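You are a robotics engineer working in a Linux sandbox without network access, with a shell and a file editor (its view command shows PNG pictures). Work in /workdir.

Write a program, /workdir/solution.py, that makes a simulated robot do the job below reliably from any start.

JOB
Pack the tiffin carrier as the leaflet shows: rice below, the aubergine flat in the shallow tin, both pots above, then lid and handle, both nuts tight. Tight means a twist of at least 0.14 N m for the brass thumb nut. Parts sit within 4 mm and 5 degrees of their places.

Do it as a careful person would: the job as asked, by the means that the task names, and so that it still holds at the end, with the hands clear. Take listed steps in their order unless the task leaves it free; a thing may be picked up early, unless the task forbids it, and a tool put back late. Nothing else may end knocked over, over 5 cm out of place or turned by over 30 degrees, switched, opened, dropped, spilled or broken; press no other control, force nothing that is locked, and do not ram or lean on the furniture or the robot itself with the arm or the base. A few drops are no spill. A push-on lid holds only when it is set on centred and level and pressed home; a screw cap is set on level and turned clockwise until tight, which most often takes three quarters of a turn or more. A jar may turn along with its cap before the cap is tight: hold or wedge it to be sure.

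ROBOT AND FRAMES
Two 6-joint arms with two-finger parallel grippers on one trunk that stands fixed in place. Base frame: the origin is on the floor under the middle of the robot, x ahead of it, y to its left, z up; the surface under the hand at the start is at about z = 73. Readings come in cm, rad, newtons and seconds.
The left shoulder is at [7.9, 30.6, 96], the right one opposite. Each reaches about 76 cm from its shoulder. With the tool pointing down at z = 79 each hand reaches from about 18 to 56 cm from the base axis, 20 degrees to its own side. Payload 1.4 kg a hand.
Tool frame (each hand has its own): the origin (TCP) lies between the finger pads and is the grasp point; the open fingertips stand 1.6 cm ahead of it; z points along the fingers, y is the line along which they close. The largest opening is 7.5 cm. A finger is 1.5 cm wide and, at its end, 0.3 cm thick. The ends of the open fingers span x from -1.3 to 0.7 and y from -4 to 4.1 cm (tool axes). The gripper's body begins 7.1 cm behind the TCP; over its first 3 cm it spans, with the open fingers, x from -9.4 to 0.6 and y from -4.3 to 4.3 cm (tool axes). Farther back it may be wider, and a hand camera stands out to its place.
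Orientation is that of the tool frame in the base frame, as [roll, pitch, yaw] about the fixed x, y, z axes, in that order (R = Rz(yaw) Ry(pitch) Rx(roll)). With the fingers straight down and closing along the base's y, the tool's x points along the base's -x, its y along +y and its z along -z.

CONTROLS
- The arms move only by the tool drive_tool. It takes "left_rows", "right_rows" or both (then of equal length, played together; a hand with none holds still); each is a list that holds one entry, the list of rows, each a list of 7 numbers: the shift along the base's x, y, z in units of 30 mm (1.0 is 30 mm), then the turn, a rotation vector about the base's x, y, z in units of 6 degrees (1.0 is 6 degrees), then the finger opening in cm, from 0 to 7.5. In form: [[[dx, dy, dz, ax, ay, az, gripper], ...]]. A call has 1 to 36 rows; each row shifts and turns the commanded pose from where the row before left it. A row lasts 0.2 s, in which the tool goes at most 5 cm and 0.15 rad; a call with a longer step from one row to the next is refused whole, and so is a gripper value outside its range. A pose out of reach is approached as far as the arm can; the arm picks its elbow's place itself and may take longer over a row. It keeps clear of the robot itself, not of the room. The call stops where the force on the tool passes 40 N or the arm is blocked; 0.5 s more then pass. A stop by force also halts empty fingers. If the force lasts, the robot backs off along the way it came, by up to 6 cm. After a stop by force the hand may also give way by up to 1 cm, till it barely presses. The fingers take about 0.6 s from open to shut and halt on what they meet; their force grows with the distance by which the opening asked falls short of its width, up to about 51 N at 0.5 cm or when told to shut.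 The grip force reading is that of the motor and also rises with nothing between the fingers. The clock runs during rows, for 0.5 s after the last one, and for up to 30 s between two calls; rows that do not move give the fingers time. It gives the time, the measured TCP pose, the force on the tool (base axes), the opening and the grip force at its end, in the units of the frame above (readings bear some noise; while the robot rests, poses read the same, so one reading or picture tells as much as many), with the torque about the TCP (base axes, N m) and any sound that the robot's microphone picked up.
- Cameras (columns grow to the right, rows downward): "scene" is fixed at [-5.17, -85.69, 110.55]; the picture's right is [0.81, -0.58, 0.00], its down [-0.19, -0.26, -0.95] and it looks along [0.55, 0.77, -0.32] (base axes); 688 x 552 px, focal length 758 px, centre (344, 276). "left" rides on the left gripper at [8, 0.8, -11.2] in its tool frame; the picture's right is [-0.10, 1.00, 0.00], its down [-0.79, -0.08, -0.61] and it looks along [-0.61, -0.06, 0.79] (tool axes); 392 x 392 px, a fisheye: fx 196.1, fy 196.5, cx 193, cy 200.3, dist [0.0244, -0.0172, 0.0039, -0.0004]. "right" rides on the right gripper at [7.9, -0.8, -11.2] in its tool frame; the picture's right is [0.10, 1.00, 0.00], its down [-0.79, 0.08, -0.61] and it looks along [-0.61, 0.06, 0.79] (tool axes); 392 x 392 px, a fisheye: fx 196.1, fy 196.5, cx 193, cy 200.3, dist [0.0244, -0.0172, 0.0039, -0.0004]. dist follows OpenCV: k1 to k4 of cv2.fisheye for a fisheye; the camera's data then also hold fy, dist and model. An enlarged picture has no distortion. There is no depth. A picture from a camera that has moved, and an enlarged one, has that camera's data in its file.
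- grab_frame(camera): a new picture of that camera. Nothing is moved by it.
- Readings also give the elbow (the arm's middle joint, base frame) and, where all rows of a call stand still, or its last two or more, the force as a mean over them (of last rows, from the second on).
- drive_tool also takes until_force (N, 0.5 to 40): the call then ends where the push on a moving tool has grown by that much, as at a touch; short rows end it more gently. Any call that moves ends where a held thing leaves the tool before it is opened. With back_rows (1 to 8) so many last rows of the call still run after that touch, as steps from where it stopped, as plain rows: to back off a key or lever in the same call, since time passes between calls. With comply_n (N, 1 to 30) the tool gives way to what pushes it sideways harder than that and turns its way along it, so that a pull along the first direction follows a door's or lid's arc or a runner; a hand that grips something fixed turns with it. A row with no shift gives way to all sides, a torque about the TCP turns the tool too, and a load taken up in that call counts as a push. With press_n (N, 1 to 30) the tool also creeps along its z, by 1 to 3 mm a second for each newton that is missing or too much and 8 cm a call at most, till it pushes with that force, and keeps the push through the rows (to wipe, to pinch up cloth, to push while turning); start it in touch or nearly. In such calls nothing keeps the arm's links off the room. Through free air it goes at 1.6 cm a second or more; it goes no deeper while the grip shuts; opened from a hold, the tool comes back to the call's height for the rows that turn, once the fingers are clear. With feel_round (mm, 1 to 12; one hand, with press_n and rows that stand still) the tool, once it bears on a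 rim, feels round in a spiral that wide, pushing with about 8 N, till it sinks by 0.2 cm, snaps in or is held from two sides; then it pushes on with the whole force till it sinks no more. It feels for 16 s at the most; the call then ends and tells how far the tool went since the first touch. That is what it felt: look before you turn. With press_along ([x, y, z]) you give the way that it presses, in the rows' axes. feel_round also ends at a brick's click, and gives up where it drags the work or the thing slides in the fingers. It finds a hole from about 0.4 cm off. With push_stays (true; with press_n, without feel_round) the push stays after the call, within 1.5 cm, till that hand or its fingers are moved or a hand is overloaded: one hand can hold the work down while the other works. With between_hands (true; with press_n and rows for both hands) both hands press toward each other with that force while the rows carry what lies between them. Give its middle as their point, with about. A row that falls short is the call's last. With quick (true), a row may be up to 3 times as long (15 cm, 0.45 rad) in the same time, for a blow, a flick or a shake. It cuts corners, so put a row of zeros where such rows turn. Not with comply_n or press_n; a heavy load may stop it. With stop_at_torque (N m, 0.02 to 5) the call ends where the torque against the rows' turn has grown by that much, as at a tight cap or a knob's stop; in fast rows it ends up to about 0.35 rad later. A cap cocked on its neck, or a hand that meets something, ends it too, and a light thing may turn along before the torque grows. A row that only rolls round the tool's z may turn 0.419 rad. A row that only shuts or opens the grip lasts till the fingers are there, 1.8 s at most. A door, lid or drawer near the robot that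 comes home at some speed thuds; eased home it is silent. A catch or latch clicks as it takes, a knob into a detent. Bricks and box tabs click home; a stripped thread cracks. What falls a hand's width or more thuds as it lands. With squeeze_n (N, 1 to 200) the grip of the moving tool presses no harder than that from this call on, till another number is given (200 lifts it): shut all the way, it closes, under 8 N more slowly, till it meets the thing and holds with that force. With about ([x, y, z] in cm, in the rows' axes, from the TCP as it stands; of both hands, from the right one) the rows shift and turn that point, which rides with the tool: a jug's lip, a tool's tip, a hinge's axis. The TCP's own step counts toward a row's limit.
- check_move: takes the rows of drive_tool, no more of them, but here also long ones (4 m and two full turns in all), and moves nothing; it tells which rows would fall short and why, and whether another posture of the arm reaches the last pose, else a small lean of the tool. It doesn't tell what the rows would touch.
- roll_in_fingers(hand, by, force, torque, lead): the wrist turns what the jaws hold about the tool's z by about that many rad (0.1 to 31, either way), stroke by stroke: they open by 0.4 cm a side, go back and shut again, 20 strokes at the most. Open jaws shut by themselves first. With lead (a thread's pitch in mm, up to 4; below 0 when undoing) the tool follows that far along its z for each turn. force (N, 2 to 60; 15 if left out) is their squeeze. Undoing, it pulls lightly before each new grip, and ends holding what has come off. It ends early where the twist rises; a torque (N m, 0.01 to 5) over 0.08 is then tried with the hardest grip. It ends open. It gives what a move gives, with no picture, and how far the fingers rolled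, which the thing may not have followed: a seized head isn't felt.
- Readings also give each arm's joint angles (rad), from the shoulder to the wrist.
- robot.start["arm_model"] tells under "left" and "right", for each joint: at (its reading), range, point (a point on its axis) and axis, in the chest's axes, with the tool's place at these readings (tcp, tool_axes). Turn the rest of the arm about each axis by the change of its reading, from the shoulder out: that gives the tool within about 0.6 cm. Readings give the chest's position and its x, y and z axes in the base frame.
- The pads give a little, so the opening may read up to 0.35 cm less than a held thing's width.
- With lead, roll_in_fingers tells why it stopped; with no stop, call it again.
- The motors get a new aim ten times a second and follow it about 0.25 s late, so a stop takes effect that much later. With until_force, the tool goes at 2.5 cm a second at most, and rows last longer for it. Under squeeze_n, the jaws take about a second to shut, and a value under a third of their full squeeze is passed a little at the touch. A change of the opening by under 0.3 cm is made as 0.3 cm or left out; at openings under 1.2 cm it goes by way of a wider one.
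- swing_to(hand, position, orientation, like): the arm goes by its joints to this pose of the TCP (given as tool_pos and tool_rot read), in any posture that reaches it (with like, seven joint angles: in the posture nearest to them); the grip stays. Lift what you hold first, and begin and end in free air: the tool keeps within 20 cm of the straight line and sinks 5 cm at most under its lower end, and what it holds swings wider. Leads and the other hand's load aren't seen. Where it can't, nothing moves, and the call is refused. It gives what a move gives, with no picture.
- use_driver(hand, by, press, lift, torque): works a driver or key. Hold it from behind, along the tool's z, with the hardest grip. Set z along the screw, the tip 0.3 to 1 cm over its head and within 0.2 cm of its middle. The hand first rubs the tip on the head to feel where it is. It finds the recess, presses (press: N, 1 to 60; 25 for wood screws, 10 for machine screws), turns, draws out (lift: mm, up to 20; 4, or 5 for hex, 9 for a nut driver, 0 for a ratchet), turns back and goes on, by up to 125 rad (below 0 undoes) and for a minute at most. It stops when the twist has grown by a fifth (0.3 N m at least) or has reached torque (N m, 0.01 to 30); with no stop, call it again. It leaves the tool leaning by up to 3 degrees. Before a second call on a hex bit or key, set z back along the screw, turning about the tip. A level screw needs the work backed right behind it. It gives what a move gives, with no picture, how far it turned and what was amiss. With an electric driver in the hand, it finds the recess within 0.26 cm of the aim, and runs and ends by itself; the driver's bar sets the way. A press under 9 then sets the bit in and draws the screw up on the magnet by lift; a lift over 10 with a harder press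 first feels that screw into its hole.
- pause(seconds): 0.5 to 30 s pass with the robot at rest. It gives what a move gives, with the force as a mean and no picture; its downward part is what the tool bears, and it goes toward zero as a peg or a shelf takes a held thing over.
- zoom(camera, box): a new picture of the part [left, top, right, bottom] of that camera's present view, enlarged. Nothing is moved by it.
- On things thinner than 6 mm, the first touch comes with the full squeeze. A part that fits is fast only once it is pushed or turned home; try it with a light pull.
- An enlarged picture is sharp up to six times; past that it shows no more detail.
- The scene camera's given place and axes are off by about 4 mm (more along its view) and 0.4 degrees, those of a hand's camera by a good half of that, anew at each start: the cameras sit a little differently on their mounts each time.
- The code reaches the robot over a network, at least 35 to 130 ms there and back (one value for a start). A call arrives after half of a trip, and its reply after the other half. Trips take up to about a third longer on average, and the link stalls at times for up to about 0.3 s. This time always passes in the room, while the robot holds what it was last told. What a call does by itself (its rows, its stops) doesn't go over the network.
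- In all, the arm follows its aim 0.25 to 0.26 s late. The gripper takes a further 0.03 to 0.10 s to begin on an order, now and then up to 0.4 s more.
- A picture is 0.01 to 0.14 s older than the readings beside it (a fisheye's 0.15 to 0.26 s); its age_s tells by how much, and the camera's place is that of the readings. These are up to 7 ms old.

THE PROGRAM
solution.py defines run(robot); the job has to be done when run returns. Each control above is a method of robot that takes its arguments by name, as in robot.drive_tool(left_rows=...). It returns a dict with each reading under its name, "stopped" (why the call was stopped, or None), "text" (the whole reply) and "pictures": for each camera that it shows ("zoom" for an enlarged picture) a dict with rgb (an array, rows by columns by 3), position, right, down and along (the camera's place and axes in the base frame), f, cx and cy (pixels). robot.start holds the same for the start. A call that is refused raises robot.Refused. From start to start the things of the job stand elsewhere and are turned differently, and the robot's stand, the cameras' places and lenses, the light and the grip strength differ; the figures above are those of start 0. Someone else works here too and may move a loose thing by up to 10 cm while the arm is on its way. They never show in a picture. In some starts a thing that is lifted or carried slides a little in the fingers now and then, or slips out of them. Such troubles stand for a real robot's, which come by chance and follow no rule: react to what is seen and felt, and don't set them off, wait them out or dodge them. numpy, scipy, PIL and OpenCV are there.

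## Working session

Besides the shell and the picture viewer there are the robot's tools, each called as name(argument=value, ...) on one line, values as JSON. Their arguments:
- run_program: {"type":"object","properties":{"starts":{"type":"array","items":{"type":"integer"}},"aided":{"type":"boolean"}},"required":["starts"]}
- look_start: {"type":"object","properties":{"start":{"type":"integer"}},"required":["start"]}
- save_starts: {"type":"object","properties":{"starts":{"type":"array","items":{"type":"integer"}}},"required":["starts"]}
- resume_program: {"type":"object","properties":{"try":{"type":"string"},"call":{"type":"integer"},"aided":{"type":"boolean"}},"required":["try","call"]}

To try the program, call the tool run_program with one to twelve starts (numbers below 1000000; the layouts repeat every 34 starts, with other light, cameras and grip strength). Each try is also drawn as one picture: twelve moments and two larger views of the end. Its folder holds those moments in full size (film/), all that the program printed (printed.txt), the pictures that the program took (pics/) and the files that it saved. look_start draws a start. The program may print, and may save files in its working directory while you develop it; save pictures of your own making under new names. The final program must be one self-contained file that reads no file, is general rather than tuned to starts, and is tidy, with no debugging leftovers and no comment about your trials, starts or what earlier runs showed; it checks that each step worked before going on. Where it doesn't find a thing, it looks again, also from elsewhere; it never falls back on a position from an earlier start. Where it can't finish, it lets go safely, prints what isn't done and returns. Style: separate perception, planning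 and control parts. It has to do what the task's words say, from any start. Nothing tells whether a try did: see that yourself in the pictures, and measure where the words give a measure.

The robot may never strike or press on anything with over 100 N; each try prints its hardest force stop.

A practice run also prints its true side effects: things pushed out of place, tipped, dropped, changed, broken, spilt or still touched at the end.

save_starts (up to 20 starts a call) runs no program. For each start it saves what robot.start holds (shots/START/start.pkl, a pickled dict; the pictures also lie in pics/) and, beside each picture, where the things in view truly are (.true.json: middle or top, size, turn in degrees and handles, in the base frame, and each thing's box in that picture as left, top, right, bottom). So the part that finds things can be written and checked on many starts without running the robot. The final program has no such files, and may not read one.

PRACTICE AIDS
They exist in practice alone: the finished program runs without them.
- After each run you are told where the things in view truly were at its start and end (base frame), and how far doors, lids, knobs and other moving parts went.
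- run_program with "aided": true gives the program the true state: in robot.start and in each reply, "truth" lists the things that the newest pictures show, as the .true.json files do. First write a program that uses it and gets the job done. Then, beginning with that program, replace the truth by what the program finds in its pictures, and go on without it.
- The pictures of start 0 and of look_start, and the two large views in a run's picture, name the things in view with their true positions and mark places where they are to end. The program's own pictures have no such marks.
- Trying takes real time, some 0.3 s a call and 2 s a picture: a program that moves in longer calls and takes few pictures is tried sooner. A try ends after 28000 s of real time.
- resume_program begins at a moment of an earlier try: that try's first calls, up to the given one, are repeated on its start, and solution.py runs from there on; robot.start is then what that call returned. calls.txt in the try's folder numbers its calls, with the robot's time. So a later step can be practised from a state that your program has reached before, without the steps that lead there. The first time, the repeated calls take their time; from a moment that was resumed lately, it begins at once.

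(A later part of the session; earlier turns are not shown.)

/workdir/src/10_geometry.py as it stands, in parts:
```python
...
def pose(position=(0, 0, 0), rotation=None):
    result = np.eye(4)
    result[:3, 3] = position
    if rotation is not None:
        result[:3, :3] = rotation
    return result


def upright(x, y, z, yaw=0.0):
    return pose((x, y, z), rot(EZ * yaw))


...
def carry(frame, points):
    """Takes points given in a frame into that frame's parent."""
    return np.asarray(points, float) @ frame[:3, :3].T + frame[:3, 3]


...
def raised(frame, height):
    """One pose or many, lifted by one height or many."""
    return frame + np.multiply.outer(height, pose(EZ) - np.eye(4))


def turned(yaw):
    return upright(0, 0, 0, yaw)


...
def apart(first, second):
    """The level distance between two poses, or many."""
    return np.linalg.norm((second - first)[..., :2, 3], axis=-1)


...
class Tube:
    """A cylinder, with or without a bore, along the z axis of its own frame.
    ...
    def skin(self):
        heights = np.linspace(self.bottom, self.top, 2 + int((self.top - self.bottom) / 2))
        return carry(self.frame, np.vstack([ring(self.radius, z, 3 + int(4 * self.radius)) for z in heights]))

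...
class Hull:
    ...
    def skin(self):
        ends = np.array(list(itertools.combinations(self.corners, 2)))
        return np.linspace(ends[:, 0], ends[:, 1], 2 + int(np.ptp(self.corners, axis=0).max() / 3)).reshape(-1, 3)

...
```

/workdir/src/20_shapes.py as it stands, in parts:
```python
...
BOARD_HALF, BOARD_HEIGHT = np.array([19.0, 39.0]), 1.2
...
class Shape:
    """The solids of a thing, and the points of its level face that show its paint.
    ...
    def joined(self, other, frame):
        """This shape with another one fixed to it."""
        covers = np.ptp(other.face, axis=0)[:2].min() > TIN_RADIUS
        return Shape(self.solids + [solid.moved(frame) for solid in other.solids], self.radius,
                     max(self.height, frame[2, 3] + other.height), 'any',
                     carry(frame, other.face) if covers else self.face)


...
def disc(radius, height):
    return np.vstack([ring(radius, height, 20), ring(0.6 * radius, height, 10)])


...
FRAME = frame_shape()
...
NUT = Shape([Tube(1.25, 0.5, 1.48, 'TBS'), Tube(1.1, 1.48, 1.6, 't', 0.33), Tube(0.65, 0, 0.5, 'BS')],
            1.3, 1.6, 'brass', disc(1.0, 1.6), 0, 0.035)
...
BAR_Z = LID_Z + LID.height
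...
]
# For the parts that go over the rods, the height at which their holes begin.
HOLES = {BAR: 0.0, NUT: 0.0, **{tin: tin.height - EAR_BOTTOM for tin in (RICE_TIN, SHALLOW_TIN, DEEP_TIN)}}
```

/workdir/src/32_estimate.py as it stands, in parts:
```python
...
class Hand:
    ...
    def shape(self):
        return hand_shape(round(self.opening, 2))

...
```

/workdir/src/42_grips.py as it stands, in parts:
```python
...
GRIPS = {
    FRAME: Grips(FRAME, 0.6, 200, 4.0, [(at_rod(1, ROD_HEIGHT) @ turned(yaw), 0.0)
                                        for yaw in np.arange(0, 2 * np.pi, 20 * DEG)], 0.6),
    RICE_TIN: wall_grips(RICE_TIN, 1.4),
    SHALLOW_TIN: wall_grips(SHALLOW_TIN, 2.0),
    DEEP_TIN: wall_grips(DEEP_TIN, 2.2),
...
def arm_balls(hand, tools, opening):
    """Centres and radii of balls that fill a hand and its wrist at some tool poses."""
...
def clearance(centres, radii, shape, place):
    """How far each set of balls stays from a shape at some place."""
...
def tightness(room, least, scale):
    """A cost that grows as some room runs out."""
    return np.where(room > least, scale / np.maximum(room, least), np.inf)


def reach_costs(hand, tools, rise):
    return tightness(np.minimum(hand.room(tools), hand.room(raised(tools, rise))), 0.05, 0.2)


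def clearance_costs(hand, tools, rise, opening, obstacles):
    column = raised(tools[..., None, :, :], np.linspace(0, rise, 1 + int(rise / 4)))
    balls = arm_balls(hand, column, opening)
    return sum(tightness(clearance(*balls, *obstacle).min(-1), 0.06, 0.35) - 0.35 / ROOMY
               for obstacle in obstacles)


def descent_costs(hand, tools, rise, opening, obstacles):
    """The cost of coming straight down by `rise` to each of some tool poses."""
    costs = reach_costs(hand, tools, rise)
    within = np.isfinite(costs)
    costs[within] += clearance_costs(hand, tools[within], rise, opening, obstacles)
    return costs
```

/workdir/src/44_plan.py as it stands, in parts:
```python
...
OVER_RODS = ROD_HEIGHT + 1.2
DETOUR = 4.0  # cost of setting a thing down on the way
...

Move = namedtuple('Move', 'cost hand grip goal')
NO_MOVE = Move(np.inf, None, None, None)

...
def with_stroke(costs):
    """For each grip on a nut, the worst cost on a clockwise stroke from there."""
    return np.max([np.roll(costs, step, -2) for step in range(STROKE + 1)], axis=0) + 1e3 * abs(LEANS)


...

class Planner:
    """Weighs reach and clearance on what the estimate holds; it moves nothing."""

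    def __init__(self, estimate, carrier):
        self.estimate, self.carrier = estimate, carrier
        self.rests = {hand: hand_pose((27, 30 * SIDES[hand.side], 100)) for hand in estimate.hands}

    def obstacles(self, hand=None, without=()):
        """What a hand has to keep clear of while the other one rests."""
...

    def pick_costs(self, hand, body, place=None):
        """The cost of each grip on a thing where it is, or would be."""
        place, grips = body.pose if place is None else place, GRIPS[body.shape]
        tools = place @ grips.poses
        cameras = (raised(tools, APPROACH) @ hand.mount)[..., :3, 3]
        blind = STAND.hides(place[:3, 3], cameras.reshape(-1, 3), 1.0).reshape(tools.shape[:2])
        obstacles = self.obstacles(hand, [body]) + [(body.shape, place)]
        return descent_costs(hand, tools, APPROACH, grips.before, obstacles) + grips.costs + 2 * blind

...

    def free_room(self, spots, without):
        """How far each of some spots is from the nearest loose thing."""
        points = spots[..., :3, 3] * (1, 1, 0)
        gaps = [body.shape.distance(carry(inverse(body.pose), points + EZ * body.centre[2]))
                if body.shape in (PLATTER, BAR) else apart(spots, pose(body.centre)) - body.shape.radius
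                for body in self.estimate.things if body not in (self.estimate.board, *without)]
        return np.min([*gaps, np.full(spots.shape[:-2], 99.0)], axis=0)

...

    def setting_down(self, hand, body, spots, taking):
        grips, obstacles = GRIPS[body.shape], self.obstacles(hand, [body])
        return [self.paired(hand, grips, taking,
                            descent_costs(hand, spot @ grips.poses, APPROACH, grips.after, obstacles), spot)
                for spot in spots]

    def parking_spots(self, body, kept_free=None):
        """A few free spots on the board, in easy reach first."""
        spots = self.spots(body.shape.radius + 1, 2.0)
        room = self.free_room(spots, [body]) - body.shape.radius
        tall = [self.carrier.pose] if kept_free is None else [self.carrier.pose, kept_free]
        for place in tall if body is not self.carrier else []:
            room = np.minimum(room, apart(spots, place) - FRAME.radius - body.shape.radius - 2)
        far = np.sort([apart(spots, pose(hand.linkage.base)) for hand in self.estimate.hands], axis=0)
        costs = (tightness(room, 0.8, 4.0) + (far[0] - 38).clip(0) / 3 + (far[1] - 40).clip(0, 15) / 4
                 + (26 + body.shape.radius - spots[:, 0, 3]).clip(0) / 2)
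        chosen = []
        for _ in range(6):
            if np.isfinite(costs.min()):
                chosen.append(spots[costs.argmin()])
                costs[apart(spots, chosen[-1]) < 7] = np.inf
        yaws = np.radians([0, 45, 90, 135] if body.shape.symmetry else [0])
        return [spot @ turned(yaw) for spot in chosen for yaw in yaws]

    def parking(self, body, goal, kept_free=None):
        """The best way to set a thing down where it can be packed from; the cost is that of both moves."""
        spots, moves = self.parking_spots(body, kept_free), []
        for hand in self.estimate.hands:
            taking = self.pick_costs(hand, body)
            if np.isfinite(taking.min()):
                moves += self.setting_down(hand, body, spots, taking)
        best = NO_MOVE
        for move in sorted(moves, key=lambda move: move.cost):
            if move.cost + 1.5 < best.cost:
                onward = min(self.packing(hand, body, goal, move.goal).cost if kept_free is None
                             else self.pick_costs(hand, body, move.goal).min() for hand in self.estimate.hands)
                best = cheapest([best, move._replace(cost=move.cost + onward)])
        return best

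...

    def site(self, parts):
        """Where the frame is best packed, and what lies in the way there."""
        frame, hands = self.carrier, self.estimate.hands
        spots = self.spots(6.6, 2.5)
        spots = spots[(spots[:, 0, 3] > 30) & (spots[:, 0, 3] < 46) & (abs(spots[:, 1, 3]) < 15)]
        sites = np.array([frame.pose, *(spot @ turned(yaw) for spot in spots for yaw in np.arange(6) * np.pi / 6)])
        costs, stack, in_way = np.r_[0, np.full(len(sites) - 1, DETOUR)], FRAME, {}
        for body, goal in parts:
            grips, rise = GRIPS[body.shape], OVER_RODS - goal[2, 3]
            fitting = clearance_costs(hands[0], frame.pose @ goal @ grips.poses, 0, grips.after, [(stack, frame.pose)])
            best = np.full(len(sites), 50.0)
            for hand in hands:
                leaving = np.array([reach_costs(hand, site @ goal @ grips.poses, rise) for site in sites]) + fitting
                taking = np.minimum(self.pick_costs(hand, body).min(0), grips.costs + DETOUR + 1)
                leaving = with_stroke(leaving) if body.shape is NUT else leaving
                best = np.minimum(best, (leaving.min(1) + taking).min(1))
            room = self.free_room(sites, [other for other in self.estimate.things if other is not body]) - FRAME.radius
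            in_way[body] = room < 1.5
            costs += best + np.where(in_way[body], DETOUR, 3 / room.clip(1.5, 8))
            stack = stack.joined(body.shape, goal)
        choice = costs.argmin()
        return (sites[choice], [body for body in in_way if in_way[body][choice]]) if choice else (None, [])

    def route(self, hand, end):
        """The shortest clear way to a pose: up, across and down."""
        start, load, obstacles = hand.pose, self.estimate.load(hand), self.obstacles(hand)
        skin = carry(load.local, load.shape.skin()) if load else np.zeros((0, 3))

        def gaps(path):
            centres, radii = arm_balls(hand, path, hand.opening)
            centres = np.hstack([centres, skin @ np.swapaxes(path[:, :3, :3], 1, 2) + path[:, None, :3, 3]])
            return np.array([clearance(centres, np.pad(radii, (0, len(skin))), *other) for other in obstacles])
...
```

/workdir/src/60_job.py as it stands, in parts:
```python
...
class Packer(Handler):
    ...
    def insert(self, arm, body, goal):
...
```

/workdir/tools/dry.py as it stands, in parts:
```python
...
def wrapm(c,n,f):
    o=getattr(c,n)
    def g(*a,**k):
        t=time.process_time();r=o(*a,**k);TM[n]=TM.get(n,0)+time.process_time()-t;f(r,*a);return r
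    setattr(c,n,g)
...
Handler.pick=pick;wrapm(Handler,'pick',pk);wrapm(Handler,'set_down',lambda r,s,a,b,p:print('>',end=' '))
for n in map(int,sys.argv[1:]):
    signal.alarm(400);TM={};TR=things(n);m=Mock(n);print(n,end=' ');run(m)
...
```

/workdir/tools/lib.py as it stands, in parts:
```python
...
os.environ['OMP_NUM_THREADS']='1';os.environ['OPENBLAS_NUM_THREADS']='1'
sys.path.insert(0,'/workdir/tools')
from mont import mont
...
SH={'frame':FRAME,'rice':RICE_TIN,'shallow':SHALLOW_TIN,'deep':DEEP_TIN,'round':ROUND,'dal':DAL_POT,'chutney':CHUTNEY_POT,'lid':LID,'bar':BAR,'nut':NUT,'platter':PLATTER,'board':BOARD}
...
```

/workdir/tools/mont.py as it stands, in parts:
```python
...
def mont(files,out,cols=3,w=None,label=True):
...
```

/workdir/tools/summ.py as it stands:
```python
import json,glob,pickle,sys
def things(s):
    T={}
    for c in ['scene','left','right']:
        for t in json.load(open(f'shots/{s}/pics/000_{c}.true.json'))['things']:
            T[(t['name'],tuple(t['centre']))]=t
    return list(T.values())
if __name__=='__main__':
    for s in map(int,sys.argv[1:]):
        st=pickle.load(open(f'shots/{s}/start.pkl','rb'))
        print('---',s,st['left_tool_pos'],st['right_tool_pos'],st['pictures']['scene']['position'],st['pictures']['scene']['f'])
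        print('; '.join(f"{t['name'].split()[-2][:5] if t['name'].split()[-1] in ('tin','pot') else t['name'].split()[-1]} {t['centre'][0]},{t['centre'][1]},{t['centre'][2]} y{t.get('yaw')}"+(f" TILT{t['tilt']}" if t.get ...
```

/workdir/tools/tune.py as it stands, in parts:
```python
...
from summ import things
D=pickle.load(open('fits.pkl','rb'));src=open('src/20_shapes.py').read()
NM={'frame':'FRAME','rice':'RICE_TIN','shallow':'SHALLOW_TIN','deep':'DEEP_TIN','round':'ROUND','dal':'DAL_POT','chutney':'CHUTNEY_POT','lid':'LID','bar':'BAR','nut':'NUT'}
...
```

```bash
cd /workdir; cat > tools/ed.py <<'E'
def sub(f,a,b):
    f='/workdir/'+f;s=open(f).read();assert s.count(a)==1,(f,a,s.count(a));open(f,'w').write(s.replace(a,b))
def span(f,a,z,b):
    "replace from the start of a up to (not including) z"
    f='/workdir/'+f;s=open(f).read();assert s.count(a)==1,(f,a,s.count(a));i=s.index(a);j=s.index(z,i+1) if z else len(s);open(f,'w').write(s[:i]+b+s[j:])
E
python3 - <<'E'
import sys;sys.path.insert(0,'/workdir/tools')
from ed import *
f='src/44_plan.py'
span(f,"    def free_room(","    def setting_down(",'''    def spots(self, shape, step, turns):
        """Poses in which a shape stands wholly on the board."""
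        xs, ys = (np.arange(0.7 + shape.face[:, 1].max() + 0.6 - half, half, step) for half in BOARD_HALF)
        spots = np.array([upright(x, y, BOARD_HEIGHT, np.pi * turn / turns)
                          for x in xs for y in ys for turn in range(turns if shape.symmetry else 1)])
        feet = spots[:, :2] @ np.c_[shape.face, np.ones(len(shape.face))].T
        return self.estimate.board.pose @ spots[(abs(feet).max(2) < BOARD_HALF - 1.0).all(1)]

''')
span(f,"    def parking_spots(","    def parking(",'''    def parking_spots(self, body, kept_free=None):
        """Some free spots on the board, in easy reach first."""
        spots = self.spots(body.shape, 1.5, 6)
        low = [(other.shape, other.pose) for other in self.estimate.things if other not in (body, self.estimate.board)]
        tall = [(FRAME, self.carrier.pose if kept_free is None else kept_free)] if body is not self.carrier else []
        room = np.minimum(elbow_room(body.shape, spots, low), elbow_room(body.shape, spots, tall) - 1.5)
        far = np.sort([apart(spots, pose(hand.linkage.base)) for hand in self.estimate.hands], axis=0)
        costs = (tightness(room, 0.8, 4.0) + (far[0] - 38).clip(0) / 3 + (far[1] - 40).clip(0, 15) / 4
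                 + (24 + body.shape.radius - spots[:, 0, 3]).clip(0) / 3)
        chosen = []
        for _ in range(14 if body.shape.symmetry else 7):
            if np.isfinite(costs.min()):
                chosen.append(spots[costs.argmin()])
                costs[(apart(spots, chosen[-1]) < 7) & (abs(spots[:, :3, 0] @ chosen[-1][:3, 0]) > 0.8)] = np.inf
        return chosen

''')
sub(f,'''        spots = self.spots(6.6, 2.5)
''','''        spots = self.spots(FRAME, 2.5, 6)
''')
sub(f,'''np.array([frame.pose, *(spot @ turned(yaw) for spot in spots for yaw in np.arange(6) * np.pi / 6)])''','np.array([frame.pose, *spots])')
sub(f,'''self.free_room(sites, [other for other in self.estimate.things if other is not body]) - FRAME.radius''','elbow_room(FRAME, sites, [(body.shape, body.pose)])')
sub(f,'''class Planner:''','''def elbow_room(shape, spots, others):
    """Seen from above, how far a shape at each of some spots is from some other placed shapes."""
    def cells(points):
        return np.round((points[..., :2] + (0, 90)) / CELL).astype(np.int32).clip(0, 599)

    free = np.ones((600, 600), np.uint8)
    for other, place in others:
        cv2.fillConvexPoly(free, cv2.convexHull(cells(carry(place, other.skin()))), 0)
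    room = CELL * cv2.distanceTransform(free, cv2.DIST_L2, 5).clip(max=99)
    points = np.vstack([np.unique((shape.skin() * (2, 2, 0)).round(), axis=0) / 2, shape.face, shape.middle])
    under = cells(np.swapaxes(spots @ np.c_[points, np.ones(len(points))].T, 1, 2))
    return room[under[..., 1], under[..., 0]].min(1)


class Planner:''')
E
cat >> tools/dry.py <<'E'
if IM:mont(IM,'/workdir/pics/m.jpg',4)
E
python3 - <<'E'
import sys;sys.path.insert(0,'/workdir/tools')
from ed import *
sub('tools/dry.py',"for n in map(int","""IM=[]
def px(p):return np.c_[200-3.3*p[:,1],260-3.3*p[:,0]].astype('i4')
def dr(sh,p,c):cv2.polylines(IM[-1],[cv2.convexHull(px(carry(p,sh.skin())))],True,c,1,cv2.LINE_AA)
def ds(r,s,*a):
    IM.append(np.full((260,400,3),255,'u1'));cv2.putText(IM[-1],str(n),(5,20),0,.7,(0,0,0))
    for b in s.estimate.things:dr(b.shape,b.pose,(0,0,0))
    for h in s.estimate.hands:cv2.circle(IM[-1],px(h.linkage.base[None])[0].tolist(),int(3.3*45),(200,200,200))
    if r[0] is not None:dr(FRAME,r[0],(0,0,255))
wrapm(Planner,'site',ds);wrapm(Handler,'set_down',lambda r,s,a,b,p:dr(b.shape,p,(255,0,0)) if b.shape is not FRAME else 0)
for n in map(int""")
E
V=1 timeout 500 python3 tools/dry.py 0 1 | cut -c1-400 | uniq
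```

```text
0 site (35, -6, 120) [] fram:r22/0.0 > rice:l22/1.8 shal:l22/1.6 aube:r22/2.3 aube:l-11/4.4 aube:l11/3.1 deep:r11/1.5 dal :r0/1.9 chut:r0/1.9 lid:r11/1.6 Trying again: no grip suits the handle
Trying again: no grip suits the handle
Gave up (no grip suits the handle). Not done: handle, nut, nut.
| 337s 169c 181p {'__init__': 0, 'route': 2, 'lookouts': 0, 'site': 10, 'pick': 1, 'set_down': 0, 'packing': 1, 'parking': 1}
1 site (40, -14, 120) ['lid'] Trying again: no grip suits the lid
Trying again: no grip suits the lid
Gave up (no grip suits the lid). Not done: rice tin, shallow tin, aubergine round, aubergine round, aubergine round, deep tin, dal pot, chutney pot, lid, handle, nut, nut.
| 34s 11c 9p {'__init__': 0, 'route': 0, 'lookouts': 0, 'site': 6, 'parking': 0}
```

```bash
cd /workdir; cat > /tmp/a.py <<'E'
import sys;sys.path.insert(0,'tools');sys.argv=['x','0']
exec(open('tools/dry.py').read())
b=[b for b in PK.loose if b.shape is BAR][0];pl=PK.planner;G=GRIPS[BAR]
for h in PK.arms:
    print(pl.pick_costs(h,b));tools=PK.carrier.pose@LEAFLET[9][2]@G.poses
    print(reach_costs(h,tools,3));
    for nm,t,o in(('place',tools,G.after),('pick',b.pose@G.poses,G.before)):
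      for sh,p in pl.obstacles(h):
        c=clearance(*arm_balls(h,t,o),sh,p)
        if c.min()<1:print(nm,[k for k in SH if SH[k] is sh],c.ravel())
E
timeout 200 python3 /tmp/a.py | tail -n +10
```

```text
[[inf inf inf inf inf inf inf]
 [inf inf inf inf inf inf inf]]
[[ inf 2.37  inf 0.41  inf 0.24  inf]
 [ inf  inf  inf  inf  inf  inf  inf]]
pick [] [-1.04 -1.18 -1.02 -0.77 -1.05 -0.69 -0.9  -0.32 -0.86  0.5  -1.07  1.28 -1.07  1.68]
pick ['bar'] [0.95 0.95 0.94 0.96 0.93 0.96 0.93 0.95 0.95 0.94 0.96 0.93 0.96 0.93]
pick [] [ 2.    2.    2.    2.    2.    2.    2.    2.    2.    2.    2.   -0.87  2.   -2.89]
[[inf inf inf inf inf inf inf]
 [inf inf inf inf inf inf inf]]
[[1.05 1.54 0.88  inf 0.81  inf 0.8 ]
 [1.2  1.01 1.8  0.93  inf 0.93  inf]]
pick [] [-1.04 -1.18 -1.02 -0.77 -1.05 -0.69 -0.9  -0.32 -0.86  0.5  -1.07  1.28 -1.07  1.68]
pick ['bar'] [0.95 0.95 0.94 0.96 0.93 0.96 0.93 0.95 0.95 0.94 0.96 0.93 0.96 0.93]
```

```bash
cd /workdir; python3 - <<'E'
import sys;sys.path.insert(0,'/workdir/tools')
from ed import *
f='src/44_plan.py'
span(f,"    def spots(self","    def setting_down(",'''    def spots(self, shape, step, areas):
        """Poses in which a shape stands wholly on one of some level areas."""
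        found = []
        for (low, high), turn in itertools.product(areas, range(6 if shape.symmetry else 1)):
            half = carry(turned(turn * np.pi / 6), shape.face).max(0) + 1.0
            xs, ys = (np.arange(low[k] + half[k], high[k] - half[k], step) for k in (0, 1))
            found += [upright(x, y, low[2], turn * np.pi / 6) for x in xs for y in ys]
        return self.estimate.board.pose @ np.array(found)

''')
sub(f,"self.spots(body.shape, 1.5, 6)","self.spots(body.shape, 1.5, [ON_BOARD, BESIDE_BOARD])")
sub(f,'''
Move = namedtuple''','''ON_BOARD = ((*-BOARD_HALF, BOARD_HEIGHT), BOARD_HALF)  # corners in the board's frame
BESIDE_BOARD = ((-18, -54, 0), (18, -39.5))

Move = namedtuple''')
span(f,"    def site(self","    def route(",'''    def site_costs(self, sites, body, goal, stack):
        """For each site of the frame: the cost of packing a part, and how much the frame is in its way."""
        grips, frame, rise = GRIPS[body.shape], self.carrier.pose, OVER_RODS - goal[2, 3]
        packing, taken = np.full(len(sites), 50.0), []
        for hand in self.estimate.hands:
            taking = self.pick_costs(hand, body, without=[self.carrier])
            leaving = clearance_costs(hand, frame @ goal @ grips.poses, 0, grips.after, [(stack, frame)])
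            usable = leaving + grips.costs < 4
            leaving = np.where(usable, leaving, np.inf) + np.zeros((len(sites), 1, 1))
            leaving[:, usable] += [reach_costs(hand, raised(site @ goal, rise) @ grips.poses[usable]) for site in sites]
            leaving = (with_stroke(leaving) if body.shape is NUT else leaving).min(1)
            packing = np.minimum(packing, (leaving + np.minimum(taking.min(0), grips.costs + DETOUR + 1)).min(1))
            taken += [(cost, hand, grip) for cost, grip in zip(taking.ravel(), grips.poses.reshape(-1, 4, 4))]
        hindrance = np.full(len(sites), np.inf)
        taken.sort(key=lambda option: option[0])
        for cost, hand, grip in taken[:12]:
            centres, radii = arm_balls(hand, body.pose @ grip, grips.before)
            centres = (centres - sites[:, None, :3, 3]) @ sites[:, :3, :3]
            if np.isfinite(cost):
                hindrance = np.minimum(hindrance, cost - taken[0][0] - 0.5
                                       + tightness(clearance(centres, radii + 0.7, PACKED, np.eye(4)), 0.1, 1.0))
        return packing, hindrance + tightness(elbow_room(FRAME, sites, [(body.shape, body.pose)]), 1.4, 2.0)

    def site(self, parts):
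        """Where the frame is best packed, unless that is where it stands, and what is in the way there."""
        spots = self.spots(FRAME, 2.5, [ON_BOARD])
        spots = spots[(spots[:, 0, 3] > 30) & (spots[:, 0, 3] < 45) & (abs(spots[:, 1, 3]) < 15)]
        sites = np.array([self.carrier.pose, *spots])
        costs, stack, in_way = np.r_[0, np.full(len(spots), DETOUR)], FRAME, {}
        for body, goal in parts:
            packing, hindrance = self.site_costs(sites, body, goal, stack)
            costs += packing + hindrance.clip(max=DETOUR + 1)
            in_way[body] = hindrance > DETOUR + 1
            stack = stack.joined(body.shape, goal)
        choice = costs.argmin()
        return (sites[choice], [body for body in in_way if in_way[body][choice]]) if choice else (None, [])

''')
sub(f,"def pick_costs(self, hand, body, place=None):","def pick_costs(self, hand, body, place=None, without=()):")
sub(f,"self.obstacles(hand, [body]) + [(body.shape, place)]","self.obstacles(hand, [body, *without]) + [(body.shape, place)]")
f='src/42_grips.py'
sub(f,'''def reach_costs(hand, tools, rise):
    return tightness(np.minimum(hand.room(tools), hand.room(raised(tools, rise))), 0.05, 0.2)''','''def reach_costs(hand, tools):
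    return tightness(hand.room(tools), 0.05, 0.15)''')
sub(f,"costs = reach_costs(hand, tools, rise)","costs = np.maximum(reach_costs(hand, tools), reach_costs(hand, raised(tools, rise)))")
sub('src/20_shapes.py',"# For the parts that go over","PACKED = FRAME.joined(Shape([Tube(6.4, 0, BAR_Z)], 6.4, BAR_Z, face=disc(6, BAR_Z)), np.eye(4))\n# For the parts that go over")
E
(V=1 timeout 550 python3 tools/dry.py 0 1 2 3 4 5 6 7 8 9 10 11 12 13 14 15 | cut -c1-400 | uniq > /tmp/o1 &  timeout 550 python3 tools/dry.py $(seq 16 33) | cut -c1-400 | uniq > /tmp/o2; wait); cat /tmp/o1 /tmp/o2 | sed 's/{.*//'; tail -1 /tmp/o1
```

```text
0 site (32, -6, 0) ['handle'] hand:r0/0.0 > fram:r11/0.0 > rice:l22/2.6 shal:l11/1.3 aube:l11/2.3 aube:r-11/2.8 aube:l11/3.5 deep:r11/1.1 dal :r0/1.5 chut:r33/2.1 lid:r11/1.4 hand:r11/1.0 nut:r0/3.7 nut:r0/2.1 | 447s 224c 247p 
1 site (39, 11, 60) ['handle'] hand:l0/0.0 > fram:l33/0.0 > rice:l0/2.2 shal:l11/1.4 aube:l22/1.6 aube:l11/3.0 aube:l11/3.5 deep:r33/2.1 dal :r33/3.4 chut:r22/3.8 lid:l22/1.8 hand:l0/1.4 nut:r0/0.0 > nut:l0/2.6 nut:r0/inf > nut:l0/2.7 | 497s 251c 267p 
2 site (32, -9, 90) ['lid'] lid:r0/0.0 > fram:l22/0.0 > rice:l22/1.7 shal:l11/1.5 aube:l22/2.6 aube:l-11/4.4 aube:l11/2.9 deep:r11/1.0 dal :r33/2.2 chut:r0/1.4 lid:r11/1.3 hand:l22/1.3 nut:r0/1.8 nut:r0/2.4 | 451s 223c 247p 
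3 site (34, -6, 120) ['lid', 'nut'] lid:r11/0.0 > nut:r11/0.0 > fram:l11/0.0 > rice:l22/1.8 shal:l22/1.6 aube:l-11/2.3 aube:l11/3.0 aube:l0/inf > aube:r11/3.6 deep:r11/1.5 dal :r33/4.3 chut:r0/1.4 lid:r11/1.3 hand:l22/1.1 nut:r0/2.6 nut:r0/2.3 | 506s 247c 265p 
4 site (35, 3, 90) ['handle'] hand:r11/0.0 > fram:l22/0.0 > rice:l11/1.7 shal:l11/1.2 aube:l22/2.3 aube:l-11/2.6 aube:l11/2.8 deep:r11/1.2 dal :r33/2.3 chut:r11/1.7 lid:r11/1.5 hand:r22/1.2 nut:r0/2.5 nut:r0/inf > nut:l0/2.3 | 462s 234c 255p 
5 site (34, -7, 120) ['lid', 'handle'] lid:r11/0.0 > hand:l0/0.0 > fram:l22/0.0 > rice:l22/1.8 shal:l22/1.5 aube:l-11/2.3 aube:l-11/3.7 aube:l22/0.0 > aube:l11/2.7 deep:r11/1.3 dal :r33/2.4 chut:r0/1.4 lid:r11/1.4 hand:l22/1.1 nut:r0/2.0 nut:r0/2.4 | 489s 250c 265p 
6 site (39, 0, 90) ['handle'] hand:r11/0.0 > fram:l33/0.0 > rice:l22/2.0 shal:l11/1.3 aube:l22/2.3 aube:l0/5.3 aube:l11/3.2 deep:r22/1.6 dal :r33/2.8 chut:r11/1.9 lid:r22/1.5 hand:r22/1.2 nut:r0/3.2 nut:r0/0.0 > nut:l0/4.2 | 484s 236c 255p 
7 site (34, -7, 120) ['lid'] lid:r11/0.0 > fram:l33/0.0 > rice:l22/1.8 shal:l22/1.5 aube:l-11/2.9 aube:l11/2.9 aube:l33/0.0 > aube:r11/3.1 deep:r11/1.2 dal :r22/3.4 chut:r0/1.4 lid:r11/1.3 hand:r-11/1.3 Trying again: there is no clear way
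> hand:r-11/1.2 nut:r0/2.2 nut:r0/2.1 | 496s 247c 266p 
8 site (32, -6, 120) ['lid'] lid:r11/0.0 > fram:l11/0.0 > rice:l22/1.9 shal:l22/1.5 aube:l-11/2.6 aube:l-11/3.8 Trying again: there is no clear way
Trying again: there is no clear way
Gave up (there is no clear way). Not done: aubergine round, deep tin, dal pot, chutney pot, lid, handle, nut, nut.
| 216s 103c 104p 
9 site (31, -6, 120) ['handle'] hand:r0/0.0 > fram:r11/0.0 > rice:l22/2.0 shal:l22/1.4 aube:l-11/2.6 aube:r0/3.2 aube:l11/2.8 deep:r11/1.2 dal :r33/2.3 chut:r0/1.4 lid:r11/1.4 hand:r0/1.1 nut:r0/1.9 nut:r0/2.2 | 456s 227c 247p 
10 site (34, 1, 90) ['handle'] hand:l11/0.0 > fram:l22/0.0 > rice:l22/1.7 shal:l11/1.2 aube:l22/2.2 aube:l-11/2.7 aube:l11/4.2 deep:r11/1.2 dal :r33/2.4 chut:r11/1.7 lid:r11/1.5 hand:l11/1.1 nut:r0/2.2 nut:r22/386.4 > nut:l0/2.0 | 467s 236c 256p 
11 site (34, -6, 120) ['lid', 'nut'] lid:r11/0.0 > nut:r0/0.0 > fram:l22/0.0 > rice:l22/1.8 shal:l22/1.4 aube:l-11/2.3 aube:l-11/3.9 aube:l22/0.0 > aube:l11/2.8 deep:r11/1.5 dal :r33/2.5 chut:r0/1.4 lid:r11/1.3 hand:l22/1.1 nut:r0/2.1 nut:r0/2.4 | 501s 250c 265p 
12 site (34, 1, 90) [] fram:l22/0.0 > rice:l11/1.7 shal:l11/1.3 aube:l22/1.9 aube:l-11/2.9 aube:l11/2.9 deep:r11/1.2 dal :r33/2.3 chut:r11/1.7 lid:r11/1.5 hand:l22/1.3 nut:r0/2.2 nut:r11/0.0 > nut:l0/2.0 | 450s 225c 247p 
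13 site (32, -8, 120) ['lid'] lid:r0/0.0 > fram:r11/0.0 > rice:l22/2.0 shal:l22/1.4 aube:l-11/2.9 aube:l11/2.9 aube:l-22/0.0 > aube:r11/2.9 deep:r11/1.2 dal :r33/3.4 chut:r0/1.3 lid:r11/1.4 hand:r11/1.2 nut:r0/2.0 nut:r0/2.0 | 453s 231c 254p 
14 site (31, 5, 30) ['handle'] hand:r11/0.0 > fram:l11/0.0 > rice:l0/1.8 shal:l11/1.3 aube:l22/2.1 aube:l11/2.7 aube:l-22/0.0 > aube:l11/2.9 deep:r22/1.1 dal :r33/2.1 chut:r0/6.6 lid:l11/1.4 hand:r22/1.1 nut:r0/2.4 nut:r11/0.0 > nut:l0/2.4 | 505s 251c 266p 
15 site (33, -4, 90) ['lid'] lid:r11/0.0 > fram:l22/0.0 > rice:l11/1.9 shal:l11/1.3 aube:l22/2.4 aube:l-11/3.8 aube:l22/0.0 > aube:l11/2.7 deep:r22/1.3 dal :r33/2.1 chut:r0/1.5 lid:r11/1.3 hand:l22/1.1 nut:r0/1.9 nut:r22/386.1 > nut:l0/2.6 | 499s 250c 266p 
16 site (32, -4, 120) ['handle'] hand:r0/0.0 > fram:r22/0.0 > rice:l22/1.8 shal:l11/1.4 aube:l-11/2.5 aube:l11/2.9 aube:l11/0.0 > aube:r11/3.2 deep:r11/1.1 dal :r0/1.6 chut:r0/1.4 lid:r11/1.4 hand:r-11/1.1 nut:r0/2.5 nut:r0/2.1 | 468s 232c 254p 
17 site (32, -4, 120) ['dal pot', 'handle'] Trying again: no grip suits the dal pot
Trying again: no grip suits the dal pot
Gave up (no grip suits the dal pot). Not done: rice tin, shallow tin, aubergine round, aubergine round, aubergine round, deep tin, dal pot, chutney pot, lid, handle, nut, nut.
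| 33s 11c 9p 
18 site (39, 11, 60) ['shallow tin'] shal:r22/0.0 > fram:r33/0.0 > rice:l22/2.7 shal:r33/2.1 aube:l22/1.9 aube:l11/3.0 aube:l11/3.2 deep:r33/2.1 dal :r33/2.9 chut:r22/3.8 lid:r33/2.1 hand:r33/1.7 nut:r0/0.0 > nut:l0/2.6 nut:r0/inf > nut:l0/2.6 | 513s 254c 268p 
19 site (37, -9, 120) [] fram:r11/0.0 > rice:l22/1.8 shal:r11/1.4 aube:l-11/3.3 aube:l-22/0.0 > aube:r11/2.8 aube:l11/3.1 deep:r0/1.2 dal :r33/2.6 chut:r0/1.6 lid:r11/1.4 hand:r0/1.3 nut:r0/2.2 nut:r0/2.5 | 466s 231c 249p 
20 site (32, -4, 120) ['handle'] hand:r0/0.0 > fram:r22/0.0 > rice:l22/1.8 shal:l11/1.4 aube:l-11/2.0 aube:l-11/3.7 aube:l11/2.8 deep:r11/1.1 dal :r0/1.7 chut:r0/1.5 lid:r11/1.4 hand:r-11/1.1 nut:r0/2.1 nut:r0/2.9 | 447s 220c 245p 
21 site (34, -7, 120) ['handle'] hand:r0/0.0 > fram:r22/0.0 > rice:l22/1.7 shal:l22/1.4 aube:l-11/2.0 aube:l-11/3.4 aube:l11/3.0 deep:r11/1.2 dal :r33/2.7 chut:r0/1.6 lid:r11/1.3 hand:r0/1.2 nut:r0/2.0 nut:r0/2.6 | 458s 223c 245p 
22 site (32, -6, 0) ['handle'] hand:r0/0.0 > fram:r22/0.0 > rice:l22/2.7 shal:l11/1.3 aube:l11/2.2 aube:r-11/4.7 aube:l-30/0.0 > aube:r11/2.6 deep:r11/1.1 dal :r0/1.5 chut:r33/2.1 lid:r11/1.4 hand:r11/1.0 nut:r0/3.6 nut:r-11/195.3 > nut:r0/2.0 | 487s 248c 265p 
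23 site (34, 9, 60) [] fram:l11/0.0 > rice:l11/1.8 shal:l0/1.3 aube:l22/2.2 aube:l0/2.9 aube:l11/3.2 deep:r22/1.3 dal :r33/2.3 chut:r11/1.9 lid:l11/1.5 hand:l0/1.1 nut:r0/3.8 nut:r0/inf > nut:l0/2.1 | 447s 225c 247p 
24 site (35, -11, 0) ['lid'] lid:r11/0.0 > fram:l33/0.0 > rice:l22/2.1 shal:l22/1.6 aube:l33/2.9 aube:l11/3.6 Trying again: no grip suits the aubergine round
Trying again: no grip suits the aubergine round
Gave up (no grip suits the aubergine round). Not done: aubergine round, deep tin, dal pot, chutney pot, lid, handle, nut, nut.
| 212s 100c 104p 
25 site (32, -6, 120) ['handle'] hand:r0/0.0 > fram:r11/0.0 > rice:l22/1.8 shal:l22/1.4 aube:l-11/1.9 aube:l-11/3.2 aube:l11/3.4 deep:r11/1.2 dal :r33/2.3 chut:r0/1.4 lid:r11/1.4 hand:r0/1.1 nut:r0/2.0 nut:r0/2.3 | 436s 221c 245p 
26 site (32, -8, 120) [] fram:r11/0.0 > rice:l22/1.8 shal:l22/1.4 aube:l-11/2.3 aube:l-11/3.9 aube:l11/2.9 deep:r11/1.2 dal :r33/2.4 chut:r0/1.5 lid:r11/1.5 hand:r11/1.2 nut:r0/1.9 nut:r0/2.1 | 418s 210c 236p 
27 site (34, 6, 60) ['handle'] hand:l0/0.0 > fram:l22/0.0 > rice:l11/1.9 shal:l11/1.4 aube:l22/2.3 aube:l0/3.0 aube:l0/8.1 deep:r22/1.3 dal :r33/2.2 chut:r11/1.7 lid:r22/1.6 hand:l-11/1.2 nut:r0/2.5 nut:r0/0.0 > nut:l0/2.2 | 486s 239c 256p 
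28 site (31, 7, 60) ['handle'] Trying again: no grip suits the handle
Trying again: no grip suits the handle
Gave up (no grip suits the handle). Not done: rice tin, shallow tin, aubergine round, aubergine round, aubergine round, deep tin, dal pot, chutney pot, lid, handle, nut, nut.
| 35s 11c 9p 
29 site (32, -4, 120) ['handle'] hand:r0/0.0 > fram:r22/0.0 > rice:l22/1.8 shal:l11/1.4 aube:l-11/2.5 aube:l-11/3.7 aube:l11/3.1 deep:r11/1.1 dal :r0/2.1 chut:r0/1.5 lid:r11/1.4 hand:r0/1.2 nut:r0/2.0 nut:r0/2.7 | 435s 220c 245p 
30 site (31, -13, 0) ['lid'] lid:r0/0.0 > fram:r11/0.0 > rice:l22/2.7 shal:l22/1.8 aube:l33/2.8 aube:l-22/0.0 > aube:r-11/2.5 Trying again: no grip suits the aubergine round
Trying again: no grip suits the aubergine round
Gave up (no grip suits the aubergine round). Not done: aubergine round, deep tin, dal pot, chutney pot, lid, handle, nut, nut.
| 236s 114c 114p 
31 site (35, -7, 120) ['lid', 'nut'] lid:r11/0.0 > nut:r11/0.0 > fram:l22/0.0 > rice:l22/1.8 shal:l22/1.6 aube:l-11/2.6 aube:l-11/3.9 aube:l11/3.0 deep:r11/1.5 dal :r33/2.4 chut:r0/1.4 lid:r11/1.4 hand:l22/1.1 nut:r0/2.1 nut:r0/2.4 | 487s 237c 256p 
32 site (34, 1, 90) ['handle'] hand:l11/0.0 > fram:l22/0.0 > rice:l11/1.7 shal:l22/1.7 aube:l22/2.0 aube:l-11/3.0 aube:l0/7.3 deep:r11/1.2 dal :r33/2.4 chut:r11/1.7 lid:r11/1.4 hand:l-11/0.0 > hand:l11/1.1 nut:r0/2.2 nut:l0/2.4 | 475s 237c 256p 
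33 site (37, 2, 90) [] fram:l11/0.0 > rice:l11/1.7 shal:l0/1.7 aube:l22/1.7 aube:l-11/3.4 aube:l11/3.2 deep:r11/1.2 dal :r33/2.2 chut:r11/1.8 lid:l11/1.5 hand:r11/2.4 nut:r0/2.8 nut:r0/0.0 > nut:l0/2.2 | 445s 226c 247p 
15 site (33, -4, 90) ['lid'] lid:r11/0.0 > fram:l22/0.0 > rice:l11/1.9 shal:l11/1.3 aube:l22/2.4 aube:l-11/3.8 aube:l22/0.0 > aube:l11/2.7 deep:r22/1.3 dal :r33/2.1 chut:r0/1.5 lid:r11/1.3 hand:l22/1.1 nut:r0/1.9 nut:r22/386.1 > nut:l0/2.6 | 499s 250c 266p {'__init__': 0, 'route': 4, 'lookouts': 0, 'site': 6, 'parking': 1, 'pick': 2, 'set_down': 3, 'packing': 2}
```

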